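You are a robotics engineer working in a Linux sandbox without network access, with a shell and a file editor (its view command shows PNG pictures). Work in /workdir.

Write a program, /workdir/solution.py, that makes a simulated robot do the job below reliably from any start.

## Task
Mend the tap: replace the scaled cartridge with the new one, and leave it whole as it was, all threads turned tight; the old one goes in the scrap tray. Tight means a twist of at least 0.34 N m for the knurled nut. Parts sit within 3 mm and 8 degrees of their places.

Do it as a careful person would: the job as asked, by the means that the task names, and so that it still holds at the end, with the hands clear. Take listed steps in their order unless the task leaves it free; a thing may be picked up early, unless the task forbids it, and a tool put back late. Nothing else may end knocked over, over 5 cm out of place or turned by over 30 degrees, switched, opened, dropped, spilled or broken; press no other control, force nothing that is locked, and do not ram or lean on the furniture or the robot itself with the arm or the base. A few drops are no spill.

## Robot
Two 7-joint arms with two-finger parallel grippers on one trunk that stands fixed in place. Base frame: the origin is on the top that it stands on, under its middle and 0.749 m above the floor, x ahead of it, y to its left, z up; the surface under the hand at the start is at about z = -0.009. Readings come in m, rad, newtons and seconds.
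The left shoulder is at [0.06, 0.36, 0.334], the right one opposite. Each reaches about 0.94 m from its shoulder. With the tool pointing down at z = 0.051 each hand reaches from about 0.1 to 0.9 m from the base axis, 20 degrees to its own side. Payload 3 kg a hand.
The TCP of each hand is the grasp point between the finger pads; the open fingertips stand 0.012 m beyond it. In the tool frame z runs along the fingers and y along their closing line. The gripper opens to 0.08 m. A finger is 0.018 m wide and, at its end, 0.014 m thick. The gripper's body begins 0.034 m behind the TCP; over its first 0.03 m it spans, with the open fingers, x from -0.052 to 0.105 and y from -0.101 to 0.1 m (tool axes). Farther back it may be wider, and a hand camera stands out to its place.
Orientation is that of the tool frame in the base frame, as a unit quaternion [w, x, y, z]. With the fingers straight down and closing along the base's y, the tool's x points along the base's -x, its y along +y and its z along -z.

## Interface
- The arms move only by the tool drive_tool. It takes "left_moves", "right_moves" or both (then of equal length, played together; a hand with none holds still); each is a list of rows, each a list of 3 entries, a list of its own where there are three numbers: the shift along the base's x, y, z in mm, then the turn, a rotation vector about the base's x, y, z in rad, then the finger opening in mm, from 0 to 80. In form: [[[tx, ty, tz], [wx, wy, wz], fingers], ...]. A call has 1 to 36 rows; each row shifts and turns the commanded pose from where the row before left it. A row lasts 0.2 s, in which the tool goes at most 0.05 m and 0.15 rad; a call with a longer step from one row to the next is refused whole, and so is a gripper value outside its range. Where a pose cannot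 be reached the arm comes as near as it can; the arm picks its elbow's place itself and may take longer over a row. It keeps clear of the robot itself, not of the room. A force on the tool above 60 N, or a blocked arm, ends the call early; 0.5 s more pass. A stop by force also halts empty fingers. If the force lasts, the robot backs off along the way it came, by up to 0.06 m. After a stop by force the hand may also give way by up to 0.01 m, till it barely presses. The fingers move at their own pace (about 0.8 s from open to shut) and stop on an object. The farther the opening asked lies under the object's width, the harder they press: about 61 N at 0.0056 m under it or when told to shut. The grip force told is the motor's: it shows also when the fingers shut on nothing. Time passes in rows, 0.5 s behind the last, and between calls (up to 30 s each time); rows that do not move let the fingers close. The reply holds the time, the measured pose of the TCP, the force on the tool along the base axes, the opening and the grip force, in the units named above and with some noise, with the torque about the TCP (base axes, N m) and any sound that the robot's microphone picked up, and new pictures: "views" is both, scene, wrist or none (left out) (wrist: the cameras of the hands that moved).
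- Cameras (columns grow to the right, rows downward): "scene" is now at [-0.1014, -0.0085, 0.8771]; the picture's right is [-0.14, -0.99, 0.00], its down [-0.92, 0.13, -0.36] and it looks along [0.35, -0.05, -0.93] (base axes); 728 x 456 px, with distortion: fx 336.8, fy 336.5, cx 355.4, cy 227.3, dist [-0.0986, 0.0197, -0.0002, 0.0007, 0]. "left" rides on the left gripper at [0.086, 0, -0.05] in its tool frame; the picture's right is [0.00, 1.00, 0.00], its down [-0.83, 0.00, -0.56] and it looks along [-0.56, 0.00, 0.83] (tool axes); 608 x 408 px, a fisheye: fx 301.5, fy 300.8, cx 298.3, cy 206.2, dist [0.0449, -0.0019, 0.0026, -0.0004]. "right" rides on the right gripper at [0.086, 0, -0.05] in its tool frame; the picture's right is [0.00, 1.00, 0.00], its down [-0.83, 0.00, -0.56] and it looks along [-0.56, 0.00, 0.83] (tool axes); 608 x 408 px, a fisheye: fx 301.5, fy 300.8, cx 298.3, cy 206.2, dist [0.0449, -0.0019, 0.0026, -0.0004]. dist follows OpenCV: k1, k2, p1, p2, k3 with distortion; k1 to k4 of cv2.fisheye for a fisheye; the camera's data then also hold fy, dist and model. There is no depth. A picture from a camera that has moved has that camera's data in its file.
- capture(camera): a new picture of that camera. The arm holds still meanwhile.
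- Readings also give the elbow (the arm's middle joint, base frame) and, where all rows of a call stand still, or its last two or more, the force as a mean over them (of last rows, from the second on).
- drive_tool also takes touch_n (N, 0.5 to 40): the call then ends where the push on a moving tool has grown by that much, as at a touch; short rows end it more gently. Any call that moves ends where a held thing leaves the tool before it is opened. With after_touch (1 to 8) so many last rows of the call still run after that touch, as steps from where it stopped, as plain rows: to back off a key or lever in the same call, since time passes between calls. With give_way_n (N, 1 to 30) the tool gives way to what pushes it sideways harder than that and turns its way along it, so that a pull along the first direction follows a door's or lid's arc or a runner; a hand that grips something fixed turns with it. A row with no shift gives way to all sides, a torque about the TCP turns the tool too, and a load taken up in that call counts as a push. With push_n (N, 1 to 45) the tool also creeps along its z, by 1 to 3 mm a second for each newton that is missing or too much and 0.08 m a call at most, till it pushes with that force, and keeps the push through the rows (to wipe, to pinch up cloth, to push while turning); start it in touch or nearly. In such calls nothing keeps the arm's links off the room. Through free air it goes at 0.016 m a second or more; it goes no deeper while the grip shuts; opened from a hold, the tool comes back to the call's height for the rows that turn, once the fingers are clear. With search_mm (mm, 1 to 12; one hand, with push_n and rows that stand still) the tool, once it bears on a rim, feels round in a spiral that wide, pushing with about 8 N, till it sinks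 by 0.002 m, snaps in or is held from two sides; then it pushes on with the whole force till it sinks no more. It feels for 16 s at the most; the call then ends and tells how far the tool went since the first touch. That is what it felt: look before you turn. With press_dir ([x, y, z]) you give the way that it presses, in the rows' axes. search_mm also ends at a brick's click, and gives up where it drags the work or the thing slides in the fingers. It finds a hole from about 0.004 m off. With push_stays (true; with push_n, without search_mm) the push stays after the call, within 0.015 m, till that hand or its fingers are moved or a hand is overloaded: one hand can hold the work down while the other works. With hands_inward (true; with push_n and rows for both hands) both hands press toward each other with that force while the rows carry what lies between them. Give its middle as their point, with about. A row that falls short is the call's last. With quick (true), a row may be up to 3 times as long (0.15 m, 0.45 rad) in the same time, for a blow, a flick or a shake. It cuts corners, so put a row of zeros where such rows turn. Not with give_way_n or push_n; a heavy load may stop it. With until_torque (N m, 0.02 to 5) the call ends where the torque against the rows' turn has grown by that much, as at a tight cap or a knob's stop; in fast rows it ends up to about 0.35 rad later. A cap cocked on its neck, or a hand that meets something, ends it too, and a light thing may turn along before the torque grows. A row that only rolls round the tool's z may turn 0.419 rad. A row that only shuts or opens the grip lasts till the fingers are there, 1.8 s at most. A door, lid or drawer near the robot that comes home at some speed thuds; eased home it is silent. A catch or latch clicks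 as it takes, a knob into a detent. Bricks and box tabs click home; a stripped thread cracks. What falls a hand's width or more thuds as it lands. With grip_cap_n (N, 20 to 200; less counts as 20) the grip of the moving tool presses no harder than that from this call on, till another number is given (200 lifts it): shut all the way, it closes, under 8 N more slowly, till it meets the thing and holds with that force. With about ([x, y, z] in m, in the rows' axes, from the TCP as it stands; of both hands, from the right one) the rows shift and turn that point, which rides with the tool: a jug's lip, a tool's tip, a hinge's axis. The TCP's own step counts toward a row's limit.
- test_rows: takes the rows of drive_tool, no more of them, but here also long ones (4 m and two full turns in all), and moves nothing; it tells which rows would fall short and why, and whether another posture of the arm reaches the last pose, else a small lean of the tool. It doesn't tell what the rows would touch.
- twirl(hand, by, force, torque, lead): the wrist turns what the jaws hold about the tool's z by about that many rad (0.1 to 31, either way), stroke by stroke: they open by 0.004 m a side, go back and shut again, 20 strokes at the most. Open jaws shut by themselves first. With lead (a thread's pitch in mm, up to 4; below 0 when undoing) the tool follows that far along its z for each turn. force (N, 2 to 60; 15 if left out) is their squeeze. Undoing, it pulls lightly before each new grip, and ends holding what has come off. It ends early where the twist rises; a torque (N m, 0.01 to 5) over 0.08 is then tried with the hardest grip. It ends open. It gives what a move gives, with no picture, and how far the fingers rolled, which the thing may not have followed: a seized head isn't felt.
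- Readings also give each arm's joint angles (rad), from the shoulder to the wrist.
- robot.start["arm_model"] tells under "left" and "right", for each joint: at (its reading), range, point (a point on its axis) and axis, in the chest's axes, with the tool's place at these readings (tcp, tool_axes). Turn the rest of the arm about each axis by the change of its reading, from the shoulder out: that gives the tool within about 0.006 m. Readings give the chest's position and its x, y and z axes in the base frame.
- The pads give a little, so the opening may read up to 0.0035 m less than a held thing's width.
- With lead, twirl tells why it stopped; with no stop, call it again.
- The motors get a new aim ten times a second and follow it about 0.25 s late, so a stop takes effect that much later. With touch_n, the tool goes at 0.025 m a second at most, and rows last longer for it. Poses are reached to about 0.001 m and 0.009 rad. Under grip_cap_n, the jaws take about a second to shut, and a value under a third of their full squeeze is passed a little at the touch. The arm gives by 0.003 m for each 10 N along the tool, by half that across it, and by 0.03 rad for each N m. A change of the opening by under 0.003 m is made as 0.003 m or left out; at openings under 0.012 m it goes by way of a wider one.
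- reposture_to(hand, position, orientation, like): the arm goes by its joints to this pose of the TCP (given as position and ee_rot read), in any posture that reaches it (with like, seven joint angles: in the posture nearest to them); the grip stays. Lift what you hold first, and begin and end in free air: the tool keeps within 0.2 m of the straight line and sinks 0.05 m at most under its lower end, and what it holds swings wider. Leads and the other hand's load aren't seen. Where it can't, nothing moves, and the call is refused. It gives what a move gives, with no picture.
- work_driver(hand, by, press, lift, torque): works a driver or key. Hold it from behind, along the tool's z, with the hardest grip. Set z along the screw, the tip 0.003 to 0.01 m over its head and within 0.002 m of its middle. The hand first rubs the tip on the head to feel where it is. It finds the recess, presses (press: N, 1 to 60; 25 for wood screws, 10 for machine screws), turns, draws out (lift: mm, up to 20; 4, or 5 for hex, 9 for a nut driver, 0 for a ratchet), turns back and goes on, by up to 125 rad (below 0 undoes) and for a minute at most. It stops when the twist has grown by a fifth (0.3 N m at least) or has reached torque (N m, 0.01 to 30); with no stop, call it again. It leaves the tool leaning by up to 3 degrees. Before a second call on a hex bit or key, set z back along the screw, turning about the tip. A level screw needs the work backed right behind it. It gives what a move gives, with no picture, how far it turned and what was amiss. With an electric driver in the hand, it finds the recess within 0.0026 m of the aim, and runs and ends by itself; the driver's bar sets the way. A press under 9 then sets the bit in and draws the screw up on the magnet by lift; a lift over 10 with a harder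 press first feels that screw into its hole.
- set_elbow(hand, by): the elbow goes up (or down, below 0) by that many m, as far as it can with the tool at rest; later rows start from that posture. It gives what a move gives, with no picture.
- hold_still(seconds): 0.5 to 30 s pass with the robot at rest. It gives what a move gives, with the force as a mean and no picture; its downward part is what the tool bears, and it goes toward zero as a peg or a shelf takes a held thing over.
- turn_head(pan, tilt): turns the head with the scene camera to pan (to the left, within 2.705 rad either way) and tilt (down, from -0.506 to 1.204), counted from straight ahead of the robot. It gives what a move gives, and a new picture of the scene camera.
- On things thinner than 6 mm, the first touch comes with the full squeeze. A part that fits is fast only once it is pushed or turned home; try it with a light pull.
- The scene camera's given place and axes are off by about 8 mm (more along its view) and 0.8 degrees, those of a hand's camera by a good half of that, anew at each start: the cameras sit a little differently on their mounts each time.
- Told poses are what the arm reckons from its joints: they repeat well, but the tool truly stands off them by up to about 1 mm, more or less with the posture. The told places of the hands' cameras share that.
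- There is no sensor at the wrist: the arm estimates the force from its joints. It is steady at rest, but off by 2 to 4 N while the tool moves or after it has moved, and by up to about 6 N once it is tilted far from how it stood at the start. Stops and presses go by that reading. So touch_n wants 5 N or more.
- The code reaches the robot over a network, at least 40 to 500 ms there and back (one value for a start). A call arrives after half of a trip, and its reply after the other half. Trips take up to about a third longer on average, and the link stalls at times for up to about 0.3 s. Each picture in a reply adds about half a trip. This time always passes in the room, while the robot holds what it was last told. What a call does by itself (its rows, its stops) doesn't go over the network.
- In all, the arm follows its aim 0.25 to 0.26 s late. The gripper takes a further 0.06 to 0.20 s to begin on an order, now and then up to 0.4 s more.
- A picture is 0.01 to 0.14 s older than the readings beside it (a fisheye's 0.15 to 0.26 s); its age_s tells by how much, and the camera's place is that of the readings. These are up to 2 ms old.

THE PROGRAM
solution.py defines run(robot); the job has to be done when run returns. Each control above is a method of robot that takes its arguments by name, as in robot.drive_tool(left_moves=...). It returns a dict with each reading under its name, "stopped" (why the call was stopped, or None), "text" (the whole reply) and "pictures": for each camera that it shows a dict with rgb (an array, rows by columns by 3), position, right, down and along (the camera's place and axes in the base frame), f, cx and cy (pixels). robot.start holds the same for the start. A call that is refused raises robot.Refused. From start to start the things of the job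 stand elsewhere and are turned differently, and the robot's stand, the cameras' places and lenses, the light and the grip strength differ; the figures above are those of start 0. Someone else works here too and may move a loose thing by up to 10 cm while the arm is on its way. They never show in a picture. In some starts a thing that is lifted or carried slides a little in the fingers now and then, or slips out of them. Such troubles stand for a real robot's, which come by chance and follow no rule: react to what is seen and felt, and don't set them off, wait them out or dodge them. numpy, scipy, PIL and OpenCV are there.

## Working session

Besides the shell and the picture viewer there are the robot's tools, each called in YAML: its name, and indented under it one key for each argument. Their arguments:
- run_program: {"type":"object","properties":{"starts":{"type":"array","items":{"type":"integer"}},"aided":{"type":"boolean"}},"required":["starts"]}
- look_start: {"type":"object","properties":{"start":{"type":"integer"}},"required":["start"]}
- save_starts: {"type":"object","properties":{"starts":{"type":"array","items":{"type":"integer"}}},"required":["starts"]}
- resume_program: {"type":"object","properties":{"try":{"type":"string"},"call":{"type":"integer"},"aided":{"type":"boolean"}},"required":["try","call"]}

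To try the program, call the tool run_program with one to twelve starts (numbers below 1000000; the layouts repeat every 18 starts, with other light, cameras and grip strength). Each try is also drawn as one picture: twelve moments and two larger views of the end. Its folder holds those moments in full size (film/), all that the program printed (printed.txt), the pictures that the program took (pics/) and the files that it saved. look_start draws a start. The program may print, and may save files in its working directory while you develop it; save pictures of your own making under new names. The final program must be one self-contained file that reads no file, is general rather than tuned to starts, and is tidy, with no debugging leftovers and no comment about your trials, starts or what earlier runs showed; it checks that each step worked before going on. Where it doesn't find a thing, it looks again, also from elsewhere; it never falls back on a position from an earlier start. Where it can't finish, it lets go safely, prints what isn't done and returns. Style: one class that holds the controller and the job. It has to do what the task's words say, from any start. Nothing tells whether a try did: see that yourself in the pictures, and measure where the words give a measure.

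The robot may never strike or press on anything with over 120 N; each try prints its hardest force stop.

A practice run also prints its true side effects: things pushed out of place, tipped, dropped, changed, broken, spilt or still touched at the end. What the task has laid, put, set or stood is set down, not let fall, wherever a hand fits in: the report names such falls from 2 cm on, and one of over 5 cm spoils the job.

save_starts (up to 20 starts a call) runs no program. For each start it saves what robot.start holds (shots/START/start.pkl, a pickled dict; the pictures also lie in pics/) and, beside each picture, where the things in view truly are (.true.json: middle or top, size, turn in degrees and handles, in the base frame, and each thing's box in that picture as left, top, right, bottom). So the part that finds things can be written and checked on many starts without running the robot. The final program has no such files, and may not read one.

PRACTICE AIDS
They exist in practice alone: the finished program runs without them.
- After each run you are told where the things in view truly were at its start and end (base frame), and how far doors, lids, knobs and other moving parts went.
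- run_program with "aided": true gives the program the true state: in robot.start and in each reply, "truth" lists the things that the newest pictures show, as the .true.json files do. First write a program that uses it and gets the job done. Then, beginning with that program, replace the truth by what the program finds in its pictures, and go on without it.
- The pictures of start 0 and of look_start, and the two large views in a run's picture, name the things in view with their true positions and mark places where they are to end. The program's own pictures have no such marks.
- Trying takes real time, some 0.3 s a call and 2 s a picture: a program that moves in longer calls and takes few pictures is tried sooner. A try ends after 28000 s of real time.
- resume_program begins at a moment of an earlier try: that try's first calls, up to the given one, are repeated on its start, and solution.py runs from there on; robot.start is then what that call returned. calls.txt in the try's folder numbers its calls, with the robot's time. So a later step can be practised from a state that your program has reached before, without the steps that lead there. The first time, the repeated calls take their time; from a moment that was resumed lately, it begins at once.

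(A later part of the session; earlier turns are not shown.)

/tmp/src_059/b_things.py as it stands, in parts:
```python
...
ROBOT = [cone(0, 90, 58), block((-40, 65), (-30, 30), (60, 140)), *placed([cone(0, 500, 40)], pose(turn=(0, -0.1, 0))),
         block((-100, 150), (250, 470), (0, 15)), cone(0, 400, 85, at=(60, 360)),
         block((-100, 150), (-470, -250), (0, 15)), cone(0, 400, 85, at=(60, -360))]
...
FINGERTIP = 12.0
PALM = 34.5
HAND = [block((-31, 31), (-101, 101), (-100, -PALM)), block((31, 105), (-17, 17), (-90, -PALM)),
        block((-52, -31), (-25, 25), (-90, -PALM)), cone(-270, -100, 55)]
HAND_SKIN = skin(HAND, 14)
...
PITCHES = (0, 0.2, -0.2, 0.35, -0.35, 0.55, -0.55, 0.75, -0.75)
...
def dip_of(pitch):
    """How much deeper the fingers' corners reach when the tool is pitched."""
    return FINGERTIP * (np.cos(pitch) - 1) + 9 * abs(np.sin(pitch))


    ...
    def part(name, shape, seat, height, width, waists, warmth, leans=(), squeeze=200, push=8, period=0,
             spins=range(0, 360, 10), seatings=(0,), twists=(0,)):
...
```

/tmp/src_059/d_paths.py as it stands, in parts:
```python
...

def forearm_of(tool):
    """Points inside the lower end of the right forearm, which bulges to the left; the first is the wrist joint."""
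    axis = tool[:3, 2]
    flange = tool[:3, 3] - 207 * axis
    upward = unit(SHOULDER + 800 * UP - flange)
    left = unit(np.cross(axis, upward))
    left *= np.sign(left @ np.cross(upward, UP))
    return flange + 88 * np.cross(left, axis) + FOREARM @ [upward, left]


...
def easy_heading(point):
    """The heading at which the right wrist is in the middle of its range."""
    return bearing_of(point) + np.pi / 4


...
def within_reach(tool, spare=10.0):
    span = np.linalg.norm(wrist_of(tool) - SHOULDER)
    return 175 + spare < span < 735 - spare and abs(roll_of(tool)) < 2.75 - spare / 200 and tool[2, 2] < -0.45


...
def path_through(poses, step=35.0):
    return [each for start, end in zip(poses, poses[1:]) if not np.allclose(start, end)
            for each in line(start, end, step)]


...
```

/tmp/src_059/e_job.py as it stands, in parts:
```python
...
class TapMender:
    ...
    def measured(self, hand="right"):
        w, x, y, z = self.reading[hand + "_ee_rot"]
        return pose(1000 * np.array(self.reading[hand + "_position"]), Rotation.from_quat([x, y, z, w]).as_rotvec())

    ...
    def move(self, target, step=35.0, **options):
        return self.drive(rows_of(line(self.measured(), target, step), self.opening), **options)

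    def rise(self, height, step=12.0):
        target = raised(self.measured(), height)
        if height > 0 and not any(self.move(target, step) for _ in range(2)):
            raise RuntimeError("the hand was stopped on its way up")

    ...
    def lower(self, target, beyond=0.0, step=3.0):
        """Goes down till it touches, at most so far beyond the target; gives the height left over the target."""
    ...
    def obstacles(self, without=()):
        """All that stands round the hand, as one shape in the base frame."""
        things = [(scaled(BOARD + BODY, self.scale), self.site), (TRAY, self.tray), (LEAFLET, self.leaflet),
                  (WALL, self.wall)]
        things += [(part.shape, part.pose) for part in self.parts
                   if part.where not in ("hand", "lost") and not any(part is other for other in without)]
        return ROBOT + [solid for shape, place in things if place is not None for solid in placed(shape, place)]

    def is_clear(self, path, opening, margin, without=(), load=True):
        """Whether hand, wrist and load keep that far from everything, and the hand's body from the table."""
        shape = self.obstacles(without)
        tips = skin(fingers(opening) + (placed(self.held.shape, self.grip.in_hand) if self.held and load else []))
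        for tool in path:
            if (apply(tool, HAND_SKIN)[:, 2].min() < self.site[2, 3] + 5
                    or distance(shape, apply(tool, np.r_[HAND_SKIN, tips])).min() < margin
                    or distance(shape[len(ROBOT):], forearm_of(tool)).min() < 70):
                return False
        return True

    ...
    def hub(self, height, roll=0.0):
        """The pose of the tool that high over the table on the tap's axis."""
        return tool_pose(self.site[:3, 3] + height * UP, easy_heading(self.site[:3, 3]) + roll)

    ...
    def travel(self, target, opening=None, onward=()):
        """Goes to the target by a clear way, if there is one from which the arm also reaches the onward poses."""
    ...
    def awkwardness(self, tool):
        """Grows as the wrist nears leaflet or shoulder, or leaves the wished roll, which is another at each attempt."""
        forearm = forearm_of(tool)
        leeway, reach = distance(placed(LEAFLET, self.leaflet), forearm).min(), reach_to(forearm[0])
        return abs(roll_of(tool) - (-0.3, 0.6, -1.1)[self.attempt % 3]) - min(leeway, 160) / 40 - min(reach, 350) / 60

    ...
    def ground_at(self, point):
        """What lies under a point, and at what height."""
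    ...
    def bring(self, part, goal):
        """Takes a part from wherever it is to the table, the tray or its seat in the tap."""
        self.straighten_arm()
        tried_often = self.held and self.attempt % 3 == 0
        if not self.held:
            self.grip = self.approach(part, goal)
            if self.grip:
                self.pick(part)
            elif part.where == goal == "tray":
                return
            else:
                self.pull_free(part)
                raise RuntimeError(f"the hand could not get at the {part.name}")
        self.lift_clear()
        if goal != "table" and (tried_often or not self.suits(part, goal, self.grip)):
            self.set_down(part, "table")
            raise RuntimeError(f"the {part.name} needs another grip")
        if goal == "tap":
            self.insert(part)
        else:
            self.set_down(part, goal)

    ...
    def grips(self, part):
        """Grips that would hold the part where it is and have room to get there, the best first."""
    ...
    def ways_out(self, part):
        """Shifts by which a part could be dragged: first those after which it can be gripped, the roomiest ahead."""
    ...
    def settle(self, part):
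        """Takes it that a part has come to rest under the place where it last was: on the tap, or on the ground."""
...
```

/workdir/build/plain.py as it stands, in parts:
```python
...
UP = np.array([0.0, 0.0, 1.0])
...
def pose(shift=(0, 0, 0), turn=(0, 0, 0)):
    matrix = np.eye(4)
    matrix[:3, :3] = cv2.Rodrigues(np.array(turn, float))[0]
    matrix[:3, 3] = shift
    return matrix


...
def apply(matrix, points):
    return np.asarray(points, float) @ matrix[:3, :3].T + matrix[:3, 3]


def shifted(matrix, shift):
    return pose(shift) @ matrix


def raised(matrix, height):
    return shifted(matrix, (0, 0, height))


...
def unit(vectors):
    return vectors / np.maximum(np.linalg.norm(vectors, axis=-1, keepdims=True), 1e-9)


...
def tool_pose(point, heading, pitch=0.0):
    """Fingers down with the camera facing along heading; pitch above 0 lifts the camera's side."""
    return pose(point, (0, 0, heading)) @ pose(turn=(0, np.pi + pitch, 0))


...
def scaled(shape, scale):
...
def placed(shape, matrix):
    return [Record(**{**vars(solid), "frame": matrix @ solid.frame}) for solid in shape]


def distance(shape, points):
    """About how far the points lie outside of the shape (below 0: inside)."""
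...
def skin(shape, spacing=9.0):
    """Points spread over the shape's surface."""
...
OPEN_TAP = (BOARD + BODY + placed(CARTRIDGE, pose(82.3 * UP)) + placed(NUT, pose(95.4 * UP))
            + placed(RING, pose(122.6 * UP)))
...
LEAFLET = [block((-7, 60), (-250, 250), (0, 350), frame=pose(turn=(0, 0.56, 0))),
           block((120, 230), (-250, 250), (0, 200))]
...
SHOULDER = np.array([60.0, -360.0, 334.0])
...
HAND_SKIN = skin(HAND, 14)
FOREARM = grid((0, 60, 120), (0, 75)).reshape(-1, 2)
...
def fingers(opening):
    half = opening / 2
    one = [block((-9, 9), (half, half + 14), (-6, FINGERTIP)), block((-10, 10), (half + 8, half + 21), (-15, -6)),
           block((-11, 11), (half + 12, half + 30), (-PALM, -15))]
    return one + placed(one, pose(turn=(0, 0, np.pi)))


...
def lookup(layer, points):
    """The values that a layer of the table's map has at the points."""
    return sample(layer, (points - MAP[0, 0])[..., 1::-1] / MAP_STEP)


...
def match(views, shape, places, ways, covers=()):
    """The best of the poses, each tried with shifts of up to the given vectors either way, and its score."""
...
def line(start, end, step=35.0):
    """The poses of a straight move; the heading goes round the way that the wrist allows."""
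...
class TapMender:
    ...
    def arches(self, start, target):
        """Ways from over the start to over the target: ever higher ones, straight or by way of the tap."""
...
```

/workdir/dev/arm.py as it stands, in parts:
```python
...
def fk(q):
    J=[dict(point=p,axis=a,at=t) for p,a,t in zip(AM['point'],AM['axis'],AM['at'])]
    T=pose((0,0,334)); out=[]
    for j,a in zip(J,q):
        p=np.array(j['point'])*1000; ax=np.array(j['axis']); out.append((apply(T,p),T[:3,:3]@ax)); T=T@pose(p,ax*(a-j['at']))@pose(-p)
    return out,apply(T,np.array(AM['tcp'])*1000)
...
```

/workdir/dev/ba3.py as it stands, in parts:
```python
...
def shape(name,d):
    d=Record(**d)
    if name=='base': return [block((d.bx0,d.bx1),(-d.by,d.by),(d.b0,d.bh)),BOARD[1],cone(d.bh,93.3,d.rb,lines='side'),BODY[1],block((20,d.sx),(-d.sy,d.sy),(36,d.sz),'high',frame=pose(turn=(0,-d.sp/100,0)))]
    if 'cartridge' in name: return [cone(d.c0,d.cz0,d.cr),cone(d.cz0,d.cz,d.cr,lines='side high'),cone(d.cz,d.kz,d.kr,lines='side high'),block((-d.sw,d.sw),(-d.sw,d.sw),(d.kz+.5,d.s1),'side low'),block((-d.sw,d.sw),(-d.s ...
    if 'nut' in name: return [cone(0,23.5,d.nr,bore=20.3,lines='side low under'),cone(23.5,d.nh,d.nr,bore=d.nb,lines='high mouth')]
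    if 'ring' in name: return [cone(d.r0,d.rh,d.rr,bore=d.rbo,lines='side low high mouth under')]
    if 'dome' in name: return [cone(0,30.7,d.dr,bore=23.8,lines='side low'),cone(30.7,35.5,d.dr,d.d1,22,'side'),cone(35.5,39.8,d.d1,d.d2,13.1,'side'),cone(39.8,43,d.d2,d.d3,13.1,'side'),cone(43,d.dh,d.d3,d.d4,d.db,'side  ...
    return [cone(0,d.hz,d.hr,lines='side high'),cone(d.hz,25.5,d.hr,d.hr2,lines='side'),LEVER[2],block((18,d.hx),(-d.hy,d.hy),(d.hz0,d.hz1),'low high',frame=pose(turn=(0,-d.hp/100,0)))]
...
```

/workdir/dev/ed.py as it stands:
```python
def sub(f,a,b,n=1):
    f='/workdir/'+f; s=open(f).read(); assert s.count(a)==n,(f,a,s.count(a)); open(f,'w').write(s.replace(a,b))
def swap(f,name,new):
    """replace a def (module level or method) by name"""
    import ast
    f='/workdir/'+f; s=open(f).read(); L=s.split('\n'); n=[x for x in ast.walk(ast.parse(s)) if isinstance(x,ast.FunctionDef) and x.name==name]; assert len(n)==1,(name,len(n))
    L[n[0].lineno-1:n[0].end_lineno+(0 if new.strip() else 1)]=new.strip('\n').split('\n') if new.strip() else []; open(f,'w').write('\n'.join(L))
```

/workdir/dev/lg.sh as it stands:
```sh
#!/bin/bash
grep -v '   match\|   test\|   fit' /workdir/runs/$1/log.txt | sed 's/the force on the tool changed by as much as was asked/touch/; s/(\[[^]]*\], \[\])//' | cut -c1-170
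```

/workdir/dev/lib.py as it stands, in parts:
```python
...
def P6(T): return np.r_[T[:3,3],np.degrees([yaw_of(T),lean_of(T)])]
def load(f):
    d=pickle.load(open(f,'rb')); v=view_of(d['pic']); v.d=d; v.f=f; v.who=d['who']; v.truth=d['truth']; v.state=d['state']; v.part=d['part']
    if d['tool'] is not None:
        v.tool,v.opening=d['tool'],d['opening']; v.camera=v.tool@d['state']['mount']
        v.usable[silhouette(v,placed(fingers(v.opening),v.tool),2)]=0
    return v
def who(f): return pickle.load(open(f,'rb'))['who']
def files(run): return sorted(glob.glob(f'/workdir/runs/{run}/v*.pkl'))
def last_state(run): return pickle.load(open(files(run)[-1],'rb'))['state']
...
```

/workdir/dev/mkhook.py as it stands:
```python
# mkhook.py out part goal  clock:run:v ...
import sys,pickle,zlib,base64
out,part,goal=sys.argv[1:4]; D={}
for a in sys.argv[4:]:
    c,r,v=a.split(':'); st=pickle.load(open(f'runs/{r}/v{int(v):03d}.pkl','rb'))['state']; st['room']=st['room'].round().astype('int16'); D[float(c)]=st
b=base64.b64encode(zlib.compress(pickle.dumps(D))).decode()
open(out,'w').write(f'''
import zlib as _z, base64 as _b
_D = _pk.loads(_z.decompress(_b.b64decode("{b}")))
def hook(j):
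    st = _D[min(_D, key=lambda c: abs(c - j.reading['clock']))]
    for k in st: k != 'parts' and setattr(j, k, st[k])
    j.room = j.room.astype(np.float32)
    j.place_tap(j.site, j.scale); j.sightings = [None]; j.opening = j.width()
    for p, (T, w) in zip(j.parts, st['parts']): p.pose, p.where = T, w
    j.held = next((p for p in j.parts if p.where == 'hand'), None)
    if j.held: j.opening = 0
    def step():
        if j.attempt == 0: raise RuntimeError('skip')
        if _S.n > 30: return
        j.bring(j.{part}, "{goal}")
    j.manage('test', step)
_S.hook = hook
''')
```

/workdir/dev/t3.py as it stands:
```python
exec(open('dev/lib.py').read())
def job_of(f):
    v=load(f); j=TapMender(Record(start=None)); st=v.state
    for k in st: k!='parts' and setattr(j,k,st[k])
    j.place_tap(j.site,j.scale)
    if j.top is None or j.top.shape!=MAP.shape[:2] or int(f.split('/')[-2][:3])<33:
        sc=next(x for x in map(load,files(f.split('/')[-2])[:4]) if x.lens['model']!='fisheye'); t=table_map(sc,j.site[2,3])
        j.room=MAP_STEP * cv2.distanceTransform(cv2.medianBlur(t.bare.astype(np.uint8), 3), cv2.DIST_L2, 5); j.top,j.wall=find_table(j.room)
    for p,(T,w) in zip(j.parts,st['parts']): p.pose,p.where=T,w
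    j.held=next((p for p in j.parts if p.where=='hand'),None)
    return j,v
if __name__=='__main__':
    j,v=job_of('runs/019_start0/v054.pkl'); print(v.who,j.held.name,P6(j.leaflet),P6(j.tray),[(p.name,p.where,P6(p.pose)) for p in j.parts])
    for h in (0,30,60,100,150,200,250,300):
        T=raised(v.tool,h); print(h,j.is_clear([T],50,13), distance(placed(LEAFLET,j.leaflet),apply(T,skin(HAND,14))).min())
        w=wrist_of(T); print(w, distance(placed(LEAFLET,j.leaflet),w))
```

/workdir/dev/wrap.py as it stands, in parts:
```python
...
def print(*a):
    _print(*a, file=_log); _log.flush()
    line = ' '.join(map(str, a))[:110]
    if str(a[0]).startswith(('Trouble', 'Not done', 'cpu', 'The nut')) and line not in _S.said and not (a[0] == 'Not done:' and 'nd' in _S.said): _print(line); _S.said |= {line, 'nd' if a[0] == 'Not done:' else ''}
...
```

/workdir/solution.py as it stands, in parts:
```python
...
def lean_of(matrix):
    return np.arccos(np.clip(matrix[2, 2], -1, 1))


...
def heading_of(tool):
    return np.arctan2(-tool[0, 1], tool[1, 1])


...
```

```bash
cd /workdir && cat > /tmp/a2.py <<'EOF'
import sys; sys.argv=['x']; __name__='m'
exec(open('dev/arm.py').read())
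def forearm2(tool):
    axis = tool[:3, 2]; flange = tool[:3, 3] - 207 * axis
    n=unit(np.cross(axis,flange-SHOULDER)); out=[]
    for up in (UP, unit(UP-n[2]*n)):
        upward = unit(SHOULDER + 800 * up - flange)
        left = unit(np.cross(axis, upward)); left *= np.sign(left @ np.cross(upward, up))
        out.append(flange + 88 * np.cross(left, axis) + FOREARM @ [upward, left])
    return out
for run in sorted(glob.glob('runs/0[456]*')+glob.glob('runs/038*')):
    if not os.path.exists(run+'/log.txt') or len(files(run[5:]))<3: continue
    st=last_state(run[5:]); 
    if st['leaflet'] is None: continue
    leaf=placed(LEAFLET,st['leaflet'])
    for l in open(run+'/log.txt'):
        m=re.match(r'\s*([\d.]+) (\S+) (\[.*?\]) h(\S+) l(\S+) .*\((\[.*?\]),',l)
        if not m or float(m[5])<8: continue
        q=eval(m[6]); o,t=fk(q); a=o[6][1]; a=a*np.sign(-a[2]); T=min((tool_pose(eval(m[3]),np.radians(float(m[4])),s*np.radians(float(m[5]))) for s in (1,-1)),key=lambda T:-T[:3,2]@a)
        w,ax=o[5]; up=unit(o[3][0]-w); F=forearm2(T)
        P=w+FOREARM@[up,-ax*np.sign(-np.array(AM['axis'][5])[1])]
        d=[distance(leaf,x).min() for x in (P,*F)]
        if d[0]<62 or 'leant' in l: print(run[5:],m[1],m[2][-25:],'l',m[5],'true/in line/swung',np.round(d),'werr',np.round([np.linalg.norm(w-f[0]) for f in F]),'q5',q[4],'leant' in l)
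EOF
python3 /tmp/a2.py | tail -40
```

```text
038_start9 335.9 et_down>carry_over>travel l 57.3 true/in line/swung [30. 91. 74.] werr [64. 49.] q5 0.536 False
038_start9 337.4 et_down>carry_over>travel l 57.5 true/in line/swung [25. 90. 76.] werr [64. 51.] q5 0.6 False
038_start9 340.3 set_down>travel l 57.2 true/in line/swung [23. 88. 75.] werr [64. 51.] q5 0.616 True
049_start87 287.8 et_down>carry_over>travel l 57.4 true/in line/swung [14. 76. 45.] werr [51. 34.] q5 0.403 False
049_start87 291.0 set_down>travel l 56.9 true/in line/swung [13. 75. 47.] werr [51. 34.] q5 0.417 True
060_start98 684.9 approach>go_above>travel l 31.9 true/in line/swung [250. 218. 250.] werr [86.  4.] q5 0.065 True
```

```bash
cd /workdir && sed -i "s/leaf=placed(LEAFLET,st\['leaflet'\])/leaf=placed(LEAFLET,st['leaflet'])+placed(scaled(OPEN_TAP,st['scale']),st['site'])/; s/if d\[0\]<62 or/if d[0]<68 or d[2]<70 or/" /tmp/a2.py && python3 /tmp/a2.py | awk '{k=$1; c[k]++; if (c[k]<=2 || $NF=="True") print}' | tail -40; grep -h "leant" runs/03[68]*/log.txt | grep -v Trouble | cut -c1-200 | head
```

```text
038_start9 335.9 et_down>carry_over>travel l 57.3 true/in line/swung [30. 91. 74.] werr [64. 49.] q5 0.536 False
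038_start9 337.4 et_down>carry_over>travel l 57.5 true/in line/swung [25. 90. 76.] werr [64. 51.] q5 0.6 False
038_start9 340.3 set_down>travel l 57.2 true/in line/swung [23. 88. 75.] werr [64. 51.] q5 0.616 True
049_start87 234.3 et_down>carry_over>travel l 60.3 true/in line/swung [133.  73.  44.] werr [50. 67.] q5 -0.789 False
049_start87 237.2 set_down>travel l 60.3 true/in line/swung [132.  71.  42.] werr [50. 68.] q5 -0.806 False
049_start87 291.0 set_down>travel l 56.9 true/in line/swung [13. 75. 47.] werr [51. 34.] q5 0.417 True
060_start98 684.9 approach>go_above>travel l 31.9 true/in line/swung [ 55. 132.  56.] werr [86.  4.] q5 0.065 True
060_start98 707.3 approach>go_above>travel l 31.6 true/in line/swung [126. 127.  47.] werr [ 1. 80.] q5 -1.325 False
 340.3 set_down>travel [427.9, -335.8, 76.2] h20.0 l57.2 F[1.1, 1.6, 1.8] Tz0.13 w50.8 ([1.292, 1.21, -1.164, 2.056, 0.616, 1.703, -0.824], ['the right forearm leant on something, up to 7 N'])
 343.6 set_down>lower>move [428.0, -335.6, 39.6] h19.8 l57.1 F[1.4, 0.6, 1.3] Tz-0.10 w50.2 ['the right forearm leant on something, up to 4 N']
 348.3 set_down>lower>move [428.0, -335.7, 14.8] h19.8 l57.4 F[1.9, 2.1, 2.2] Tz0.05 w50.2 ['the right forearm leant on something, up to 5 N', 'stopped in row 18 : the force on the tool changed by as 
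```

```bash
cd /workdir && cat > /tmp/e5.py <<'EOF'
exec(open('/workdir/dev/ed.py').read())
swap('src/d_paths.py','forearm_of','''
def forearm_of(tool, elbow_way=UP):
    """Points inside the lower end of the right forearm, which bulges to the left; the first is the wrist joint."""
    axis = tool[:3, 2]
    flange = tool[:3, 3] - FLANGE * axis
    upward = unit(SHOULDER + 800 * elbow_way - flange)
    left = unit(np.cross(axis, upward))
    left *= np.sign(left @ np.cross(upward, elbow_way))
    return flange + 88 * np.cross(left, axis) + FOREARM @ [upward, left]


def forearm_range(tool):
    """The same for all likely postures: with a tool that leans sideways, the elbow may swing out as well."""
    across = unit(np.cross(tool[:3, 2], tool[:3, 3] - SHOULDER))
    shares = (0, 0.7, 1.3) if abs(across[2]) > 0.03 else (0,)
    return np.concatenate([forearm_of(tool, unit(UP - share * across[2] * across)) for share in shares])
''')
sub('src/b_things.py','PALM = 34.5\n','PALM = 34.5\nFLANGE = 207.0\n')
E='src/e_job.py'
sub(E,'distance(shape[len(ROBOT):], forearm_of(tool))','distance(shape[len(ROBOT):], forearm_range(tool))')
sub(E,'forearm = forearm_of(tool)','forearm = forearm_range(tool)')
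swap(E,'pull_free','''
    def touches(self, part):
        """Poses and openings in which the hand can press on a part: with the fingers shut, or with one of them."""
        crest = apply(part.pose, part.middle * 0.6)
        crest[2] = apply(part.pose, part.skin)[:, 2].max() + FINGERTIP
        rolls = sorted(np.arange(-2.6, 2.7, 0.1), key=abs)
        for pitch, (opening, offset), roll in itertools.product(PITCHES, ((0, 0), (80, 47), (80, -47)), rolls):
            tool = tool_pose(crest + dip_of(pitch) * UP, easy_heading(crest) + roll, pitch) @ pose((0, offset, 0))
            if within_reach(tool) and self.is_clear([tool, raised(tool, 40)], opening, 2):
                yield tool, opening

    def pull_free(self, part):
        """Presses on a part with the fingertips and drags it to where the hand has more room."""
        part.where = "lost"
        touches = list(itertools.islice(self.touches(part), 40))
        for shift in self.ways_out(part) if touches else ():
            for tool, opening in touches:
                way = [raised(tool, 40), tool, shifted(tool, shift), shifted(tool, shift + 120 * UP)]
                if self.is_clear(path_through(way), opening, 2) and self.travel(way[0], opening, way[1:]):
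                    if self.lower(tool, beyond=9, step=2) > -7:
                        start = self.measured()
                        self.move(shifted(start, shift), 4, push_n=8, press_dir=[0, 0, -1])
                        part.pose = shifted(part.pose, self.measured()[:3, 3] - start[:3, 3])
                        self.settle(part)
                    self.rise(40)
                    return
''')
EOF
python3 /tmp/e5.py && ./mk >/dev/null && cat > dev/cover.py <<'EOF'
# where on the table can a part be got at?  g = grip, p = pull to a grip, t = touch only, X = nothing
import sys; __name__='m'
exec(open('dev/t3.py').read())
from multiprocessing import Pool
def one(run):
    f=next(f for f in files(run) if pickle.load(open(f,'rb'))['part']=='stop ring' and 'insert' in who(f)); j,v=job_of(f)
    j.held=None; j.measured=lambda hand='right': j.hub(300); part=getattr(j,sys.argv[1]); rest=part.rests[int(sys.argv[2])]; out=[]; rng=np.random.default_rng(0)
    for dx in range(175,-176,-25):
        row=''
        for dy in range(175,-176,-25):
            P=j.site[:3,3]+[dx,dy,0]; part.where,h=j.ground_at(P); P[2]=h; part.pose=pose(P,rng.uniform(0,6.28)*UP)@rest
            if distance(j.obstacles([part]),apply(part.pose,part.skin)).min()<-1 or not lookup(j.top,P[None])[0]: row+='. '; continue
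            if any(j.grips(part)): row+='g '; continue
            part.where='lost'; T=list(itertools.islice(j.touches(part),40)); r='X '
            if T: r='p ' if T[0][1]==0 else 'o '
            row+=r
        out.append(row)
    return [run.ljust(30)]+out
if len(sys.argv)>3:
    print('\n'.join(one(sys.argv[3])))
EOF
nproc; for r in 060_start117 060_start108 060_start111 060_start116; do timeout 560 python3 dev/cover.py ring 0 $r > /tmp/cov_$r.txt 2>&1 & done; wait; paste /tmp/cov_060*.txt
```

```text
2
			Traceback (most recent call last):
			  File "/workdir/dev/cover.py", line 20, in <module>
			    print('\n'.join(one(sys.argv[3])))
			                    ~~~^^^^^^^^^^^^^
			  File "/workdir/dev/cover.py", line 6, in one
			    f=next(f for f in files(run) if pickle.load(open(f,'rb'))['part']=='stop ring' and 'insert' in who(f)); j,v=job_of(f)
			StopIteration
```

```bash
cd /workdir; pgrep -af cover.py; diff -rq src /tmp/src_059; grep -n "forearm_range\|def touches\|def pull_free\|def ways_out" src/*.py; md5sum solution.py /tmp/final_059.py
cat > /tmp/c1.py <<'EOF'
__name__='m'
exec(open('dev/t3.py').read())
j,v=job_of('runs/060_start117/v042.pkl'); j.held=None; j.measured=lambda hand='right': j.hub(300); p=j.ring
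print(p.where,P6(p.pose),'leaflet',P6(j.leaflet))
t=time.time(); print('grips',any(j.grips(p)),time.time()-t)
p.where='lost'; t=time.time(); T=list(itertools.islice(j.touches(p),40)); print(len(T),time.time()-t)
for tool,o in T[:8]: print(tool[:3,3],np.degrees(heading_of(tool)).round(),(180-np.degrees(lean_of(tool))).round(),o)
EOF
timeout 200 python3 /tmp/c1.py
```

```text
Files src/b_things.py and /tmp/src_059/b_things.py differ
Files src/d_paths.py and /tmp/src_059/d_paths.py differ
Files src/e_job.py and /tmp/src_059/e_job.py differ
src/d_paths.py:13:def forearm_range(tool):
src/e_job.py:121:                    or distance(shape[len(ROBOT):], forearm_range(tool)).min() < 70):
src/e_job.py:172:        forearm = forearm_range(tool)
src/e_job.py:514:    def ways_out(self, part):
src/e_job.py:528:    def touches(self, part):
src/e_job.py:538:    def pull_free(self, part):
d648774eb786350a1cfacbf73074efc3  solution.py
e669244f1b8c59d36eb1354c63939961  /tmp/final_059.py
table [345.21 133.39  -5.97 -87.1    0.01] leaflet [376.   132.    -4.56  -4.     0.  ]
grips False 3.061114549636841
0 6.548613786697388
```

```bash
cd /workdir && cat > /tmp/c2.py <<'EOF'
__name__='m'
exec(open('dev/t3.py').read())
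j,v=job_of('runs/060_start117/v042.pkl'); j.held=None; p=j.ring; p.where='lost'
print(v.truth['mixer tap leaflet'], P6(j.site), j.scale)
crest = apply(p.pose, p.middle * 0.6); crest[2] = apply(p.pose, p.skin)[:, 2].max() + FINGERTIP
leaf=placed(LEAFLET,j.leaflet); tap=placed(scaled(OPEN_TAP,j.scale),j.site); R=[]
for pitch in (0,.2,-.2,.35,-.35):
  for side in (0,.2,-.2,.35,-.35):
    for o,off in ((0,0),(80,47),(80,-47)):
      for h in np.radians(range(0,360,10)):
        T=tool_pose(crest+dip_of(pitch)*UP,h,pitch)@pose(turn=(side,0,0))@pose((0,off,0)); H=apply(T,HAND_SKIN); F=apply(T,skin(fingers(o))); A=forearm_range(T)
        d=[distance(leaf,H).min(),distance(tap,H).min(),distance(leaf+tap,F).min(),distance(leaf+tap,A).min()-68,F[:,2].min()-j.site[2,3]]
        if within_reach(T): R.append((min(d),pitch,side,off,np.degrees(h).round(),np.round(d)))
R.sort(key=lambda r:-r[0])
for r in R[:8]: print(r)
print()
for r in [r for r in R if r[2]==0][:8]: print(r)
EOF
timeout 300 python3 /tmp/c2.py | sed 's/np.float64//g'
```

```text
{'name': 'mixer tap leaflet', 'centre': [0.475, 0.131, 0.133], 'size': [0.436, 0.2, 0.276], 'yaw': -94.0, 'tilt': 0, 'foot_top_z': [-0.005, 0.271]} [251.47 126.06  -5.97 -86.93   0.  ] 1.0256711269316172
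((-0.9382474166844688), -0.2, -0.35, 47, (350.0), array([19., -1., 11.,  2.,  6.]))
((-2.2320745894805754), -0.2, -0.35, 47, (340.0), array([19.,  0., 11., -2.,  6.]))
((-2.567774462112723), 0, -0.2, 47, (0.0), array([ 6., -2.,  8., -3.,  7.]))
((-2.670951877195563), 0, -0.35, 47, (350.0), array([ 6., -0.,  8., -3.,  6.]))
((-3.419731590103936), 0, 0, -47, (220.0), array([-3., -1.,  2.,  6.,  8.]))
((-3.623092019555912), 0, 0, 47, (0.0), array([ 5., 11.,  9., -4.,  8.]))
((-3.6947616713168827), 0, 0, 0, (340.0), array([-2., -4.,  5.,  2.,  8.]))
((-3.7340371664090526), 0.35, -0.35, 47, (210.0), array([-3., -2., -4., 18.,  6.]))

((-3.419731590103936), 0, 0, -47, (220.0), array([-3., -1.,  2.,  6.,  8.]))
((-3.623092019555912), 0, 0, 47, (0.0), array([ 5., 11.,  9., -4.,  8.]))
((-3.6947616713168827), 0, 0, 0, (340.0), array([-2., -4.,  5.,  2.,  8.]))
((-4.264172581199773), 0, 0, 47, (350.0), array([-3., 27.,  6., -4.,  8.]))
((-4.314076204306215), -0.2, 0, 0, (340.0), array([ 8., -4.,  7., -1.,  8.]))
((-5.302844438695434), 0, 0, 47, (10.0), array([ 9., -5.,  9., -2.,  8.]))
((-5.3211056850237455), 0.2, 0, 47, (10.0), array([-1., -5.,  9., 18.,  8.]))
((-5.341306094712934), 0.2, 0, 47, (0.0), array([-5., 11.,  9., 18.,  8.]))
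```

```bash
cd /workdir && python3 - <<'EOF'
exec(open('/workdir/dev/ed.py').read())
sub('src/e_job.py','forearm_range(tool)).min() < 70):','forearm_range(tool)).min() < min(54 + 4 * margin, 70)):')
import glob,re,collections,numpy as np
D=collections.defaultdict(list)
for f in glob.glob('/workdir/runs/0[46]*/log.txt')+glob.glob('/workdir/runs/039*/log.txt'):
    for l in open(f):
        m=re.match(r"\s+SEE tap v\[.*?\] (.*?) (-?[\d.]+) (\[.*?\]) l(\d+) \('TRUE', (\[.*?\])",l)
        if m: D[m[1],bool(np.linalg.norm(np.array(eval(m[3]))-1000*np.array(eval(m[5])))<(45 if m[1]=='lever' else 15))].append(float(m[2]))
for k in sorted(D): print(k,len(D[k]),np.percentile(D[k],[0,1,5,50,100]).round(2))
EOF
python3 dev/mkhook.py /tmp/hook.py ring tap 615.5:060_start117:40 && ./mk /tmp/hook.py
```

```text
('dome cover', False) 2 [0.16 0.16 0.16 0.17 0.18]
('dome cover', True) 221 [0.47 0.48 0.52 0.62 0.75]
('knurled nut', True) 218 [0.58 0.62 0.65 0.73 0.83]
('lever', True) 218 [0.3  0.32 0.38 0.58 0.71]
('new cartridge', True) 147 [0.45 0.45 0.47 0.54 0.62]
('old cartridge', True) 73 [0.43 0.44 0.45 0.5  0.57]
('stop ring', False) 7 [0.29 0.29 0.3  0.33 0.34]
('stop ring', True) 219 [0.44 0.45 0.47 0.63 0.73]
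1639 build/plain.py
```

resume_program:
  try: "060_start117"
  call: 264
  aided: true

```text
start 117: the program ran to its end; ended at 977 s after 101 calls; force stops 0; side effects: none; picture: runs/063_start117/film.png
truly, at the start (base frame, m): new cartridge middle [0.27, 0.258, 0.035], turned 139.0 degrees; tap lever middle [0.253, 0.091, 0.155], turned -87.0 degrees; dome cover middle [0.252, 0.126, 0.114], turned -87.0 degrees; scrap top [0.233, -0.179, -0.001], turned -102.0 degrees; mixer tap leaflet middle [0.475, 0.131, 0.133], turned -94.0 degrees
truly, at the end (base frame, m): new cartridge middle [0.252, 0.127, 0.119], turned 92.0 degrees; scald stop ring middle [0.345, 0.134, 0.0], turned 72.0 degrees; tap lever middle [0.412, -0.388, 0.013], turned -137.0 degrees; knurled nut middle [0.252, 0.126, 0.107], turned 75.0 degrees; dome cover middle [0.541, -0.303, 0.019], turned -140.0 degrees; scaled cartridge middle [0.222, -0.18, 0.039], turned 0.0 degrees; scrap top [0.233, -0.179, -0.001], turned -102.0 degrees; mixer tap leaflet middle [0.475, 0.131, 0.133], turned -94.0 degrees; scrap tray middle [0.233, -0.179, 0.009], turned -102.0 degrees
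Trouble: skip
Trouble: the hand could not get at the stop ring
Trouble: the fingers missed the stop ring
cpu 179 s, pictures 17
```

```bash
cd /workdir && cat >> /tmp/c1.py <<'EOF'
t=time.time(); S=list(itertools.islice(j.ways_out(p),12)); print(np.array(S)[:,:2].round().tolist(),time.time()-t)
for s in S[:12]:
    for tool,o in T:
        way = [raised(tool, 40), tool, shifted(tool, s), shifted(tool, s + 120 * UP)]
        print(s.round(), [j.is_clear(line(a,b),o,2) for a,b in zip(way,way[1:])], [within_reach(w,0) for w in way])
tool,o=T[0]; tg=raised(tool,40)
for way in j.arches(v.tool,tg): print(round(way[-1][2,3]),j.is_clear(line(tg,way[-1],18),80,2),[j.is_clear(line(a,b,18)[1:],80,13) for a,b in zip(way,way[1:])])
EOF
timeout 400 python3 /tmp/c1.py; grep -h -B12 "SEE tap.*lever 0.3[0-6]" runs/0[46]*/log.txt | grep "look\|SEE tap.*lever 0.3[0-6]" | cut -c1-90 | head -14
```

```text
table [345.21 133.39  -5.97 -87.1    0.01] leaflet [376.   132.    -4.56  -4.     0.  ]
grips False 3.1258230209350586
2 6.847551345825195
[343.7  180.36  13.93] 2.0 0.0 80
[348.4  180.28  13.93] -4.0 0.0 80
[[-5.0, 40.0], [-15.0, 37.0], [-10.0, 79.0], [-46.0, 111.0], [-31.0, 74.0], [-16.0, 119.0], [-77.0, 185.0], [16.0, 119.0], [-26.0, 198.0], [5.0, -40.0], [-5.0, 40.0], [-15.0, 37.0]] 21.861701011657715
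[-5. 40.  0.] [True, True, True] [np.True_, np.True_, np.True_, np.True_]
[-5. 40.  0.] [True, True, True] [np.True_, np.True_, np.True_, np.True_]
[-15.  37.   0.] [True, True, True] [np.True_, np.True_, np.True_, np.True_]
[-15.  37.   0.] [True, True, True] [np.True_, np.True_, np.True_, np.True_]
[-10.  79.   0.] [True, True, True] [np.True_, np.True_, np.True_, np.True_]
[-10.  79.   0.] [True, True, True] [np.True_, np.True_, np.True_, np.True_]
[-46. 111.   0.] [True, True, True] [np.True_, np.True_, np.True_, np.True_]
[-46. 111.   0.] [True, True, True] [np.True_, np.True_, np.True_, np.True_]
[-31.  74.   0.] [True, True, True] [np.True_, np.True_, np.True_, np.True_]
[-31.  74.   0.] [True, True, True] [np.True_, np.True_, np.True_, np.True_]
[-16. 119.   0.] [True, True, True] [np.True_, np.True_, np.True_, np.True_]
[-16. 119.   0.] [True, True, True] [np.True_, np.True_, np.True_, np.True_]
[-77. 185.   0.] [True, True, True] [np.True_, np.True_, np.True_, np.True_]
[-77. 185.   0.] [True, True, True] [np.True_, np.True_, np.True_, np.True_]
[ 16. 119.   0.] [True, False, False] [np.True_, np.True_, np.True_, np.True_]
[ 16. 119.   0.] [True, False, False] [np.True_, np.True_, np.True_, np.True_]
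[-26. 198.   0.] [True, True, True] [np.True_, np.True_, np.True_, np.True_]
[-26. 198.   0.] [True, True, True] [np.True_, np.True_, np.True_, np.True_]
[  5. -40.   0.] [True, False, False] [np.True_, np.True_, np.True_, np.True_]
[  5. -40.   0.] [True, False, False] [np.True_, np.True_, np.True_, np.True_]
[-5. 40.  0.] [True, True, True] [np.True_, np.True_, np.True_, np.True_]
[-5. 40.  0.] [True, True, True] [np.True_, np.True_, np.True_, np.True_]
[-15.  37.   0.] [True, True, True] [np.True_, np.True_, np.True_, np.True_]
[-15.  37.   0.] [True, True, True] [np.True_, np.True_, np.True_, np.True_]
129 True [True]
194 True [True]
254 True [True]
129 True [True, True]
254 True [True, True]
334 True [True]
414 True [True, True]
54 True [True, False]
 670.3 insert>leave>look [195.0, 40.6, 143.7] h94.7 l0.4 F[0.3, -1.3, 0.6] Tz-0.03 w66.4 
   SEE tap v[49] lever 0.32 [195.4, 38.6, 146.5] l0 ('TRUE', [0.199, 0.005, 0.146], 2)
 740.0 insert>leave>look [251.2, -28.1, 160.8] h78.6 l0.4 F[-0.2, 0.2, 2.0] Tz-0.12 w70.0 
   SEE tap v[49] lever 0.31 [251.1, -26.9, 163.6] l1 ('TRUE', [0.245, -0.064, 0.163], 2)
```

```bash
cd /workdir && grep "   test" runs/063_start117/log.txt | cut -c1-330 | sort | uniq -c | sort -rn | head -6; dev/lg.sh 063_start117 | head -14; grep -h -B25 "SEE tap.*lever 0.3[0-7]" runs/0[46]*/log.txt | grep "look\|SEE tap.*lever 0.3[0-7]" | grep -B1 SEE | grep look | awk '{print $2,$NF}' | sort | uniq -c
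```

```text
Trouble: skip
 618.0 approach>go_above>travel [251.4, 126.0, 195.3] h143.1 l0.3 F[-1.0, 1.4, -0.1] Tz0.22 w57.8 
 618.8 approach>look [251.4, 126.0, 195.1] h142.9 l0.2 F[-1.0, 1.0, 0.1] Tz0.23 w57.8 
   SEE tap v[0] stop ring 0.28 [251.6, 126.4, 124.2] l1 ('TRUE', [0.345, 0.134, 0.0], 180)
 625.8 approach>search>lookouts>travel [244.9, 113.0, 253.8] h61.9 l20.3 F[0.5, -1.0, -1.6] Tz0.05 w79.9 
 626.5 approach>search>lookouts>look [245.1, 113.1, 254.0] h62.0 l20.3 F[0.5, -0.8, -1.3] Tz0.08 w79.9 
   SEE ground v[1] stop ring 0.74 [345.5, 133.2, -2.0] l0 ('TRUE', [0.345, 0.134, 0.0], 180)
 639.2 approach>lookouts>travel [359.4, 127.3, 252.5] h156.6 l19.8 F[-1.9, -0.8, 0.8] Tz0.23 w79.9 
 640.0 approach>lookouts>look [359.4, 127.2, 252.7] h156.3 l19.8 F[-2.0, -0.8, 0.6] Tz0.26 w79.9 
   SEE ground v[1, 2] stop ring 0.83 [345.3, 133.3, -1.9] l0 ('TRUE', [0.345, 0.134, 0.0], 180)
 668.6 pull_free>travel [344.7, 179.6, 53.5] h1.8 l0.2 F[-1.4, 0.0, 1.4] Tz0.31 w79.9 
 674.1 pull_free>lower>move [344.2, 180.1, 6.7] h1.8 l0.0 F[1.3, 0.1, 1.5] Tz0.22 w79.9 
 675.5 pull_free>rise>move [344.2, 179.7, 46.2] h1.8 l0.1 F[-0.4, -0.1, -0.1] Tz0.08 w79.9 
Trouble: the hand could not get at the stop ring
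      1 insert>leave>look w66.4
      1 insert>leave>look w67.3
      1 insert>leave>look w68.3
      1 insert>leave>look w68.4
      1 insert>leave>look w70.0
```

```bash
cd /workdir && python3 - <<'EOF'
exec(open('/workdir/dev/ed.py').read())
swap('src/e_job.py','pull_free','''
    def pull_free(self, part):
        """Drags a part to where the hand has more room, if there is a clear way to do so."""
        part.where = "lost"
        touches = list(itertools.islice(self.touches(part), 40))
        for shift in self.ways_out(part) if touches else ():
            for tool, opening in touches:
                way = [raised(tool, 40), tool, shifted(tool, shift), shifted(tool, shift + 120 * UP)]
                if self.is_clear(path_through(way), opening, 2) and self.travel(way[0], opening, way[1:]):
                    self.drag(part, tool, shift)
                    return

    def drag(self, part, tool, shift):
        """Sets the fingertips on a part, or one of them in the ring's hole, and draws it along the ground."""
        if self.lower(tool, beyond=9, step=2) > -7 or part is self.ring:
            start = self.measured()
            self.move(shifted(start, shift), 4, push_n=8, press_dir=[0, 0, -1])
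            part.pose = shifted(part.pose, self.measured()[:3, 3] - start[:3, 3])
            self.settle(part)
        self.rise(40)
''')
EOF
./mk /tmp/hook.py
```

```text
1643 build/plain.py
```

resume_program:
  try: "060_start117"
  call: 264
  aided: true

```text
start 117: the program ran to its end; ended at 756 s after 35 calls; force stops 0; side effects: none; picture: runs/064_start117/film.png
truly, at the start (base frame, m): new cartridge middle [0.27, 0.258, 0.035], turned 139.0 degrees; tap lever middle [0.253, 0.091, 0.155], turned -87.0 degrees; dome cover middle [0.252, 0.126, 0.114], turned -87.0 degrees; scrap top [0.233, -0.179, -0.001], turned -102.0 degrees; mixer tap leaflet middle [0.475, 0.131, 0.133], turned -94.0 degrees
truly, at the end (base frame, m): new cartridge middle [0.252, 0.127, 0.119], turned 92.0 degrees; scald stop ring middle [0.252, 0.126, 0.125], turned 56.0 degrees; tap lever middle [0.412, -0.388, 0.013], turned -137.0 degrees; knurled nut middle [0.252, 0.126, 0.107], turned 75.0 degrees; dome cover middle [0.541, -0.303, 0.019], turned -140.0 degrees; scaled cartridge middle [0.222, -0.18, 0.039], turned 0.0 degrees; scrap top [0.233, -0.179, -0.001], turned -102.0 degrees; mixer tap leaflet middle [0.475, 0.131, 0.133], turned -94.0 degrees; scrap tray middle [0.233, -0.179, 0.009], turned -102.0 degrees
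Trouble: skip
Trouble: the hand could not get at the stop ring
cpu 58 s, pictures 8
```

```bash
cd /workdir && python3 dev/mkhook.py /tmp/hook.py dome tap 662.3:060_start98:45 && ./mk /tmp/hook.py
```

```text
1643 build/plain.py
```

resume_program:
  try: "060_start98"
  call: 276
  aided: true

```text
start 98: the program ran to its end; ended at 825 s after 62 calls; force stops 0; side effects: none; picture: runs/065_start98/film.png
truly, at the start (base frame, m): new cartridge middle [0.112, 0.085, 0.037], turned 61.0 degrees; tap lever middle [0.236, -0.027, 0.161], turned -105.0 degrees; dome cover middle [0.245, 0.008, 0.118], turned -105.0 degrees; scrap top [0.087, -0.159, 0.0], turned -76.0 degrees; mixer tap leaflet middle [0.495, -0.163, 0.122], turned -109.0 degrees
truly, at the end (base frame, m): new cartridge middle [0.245, 0.008, 0.123], turned -104.0 degrees; scald stop ring middle [0.245, 0.007, 0.13], turned -105.0 degrees; tap lever middle [0.284, 0.13, 0.015], turned -61.0 degrees; dome cover middle [0.245, 0.008, 0.118], turned -28.0 degrees; scaled cartridge middle [0.088, -0.161, 0.041], turned -80.0 degrees; scrap top [0.087, -0.159, 0.0], turned -76.0 degrees; scrap tray middle [0.087, -0.159, 0.01], turned -76.0 degrees; mixer tap leaflet middle [0.495, -0.163, 0.122], turned -109.0 degrees
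Trouble: skip
Trouble: the dome cover does not stand on the table
Trouble: the dome cover needs another grip
cpu 38 s, pictures 13
```

```bash
cd /workdir && ./mk && awk 'length>120 {print FILENAME": "FNR": "length}' src/*.py; cp -r src /tmp/src_066
```

```text
1643 build/plain.py
```

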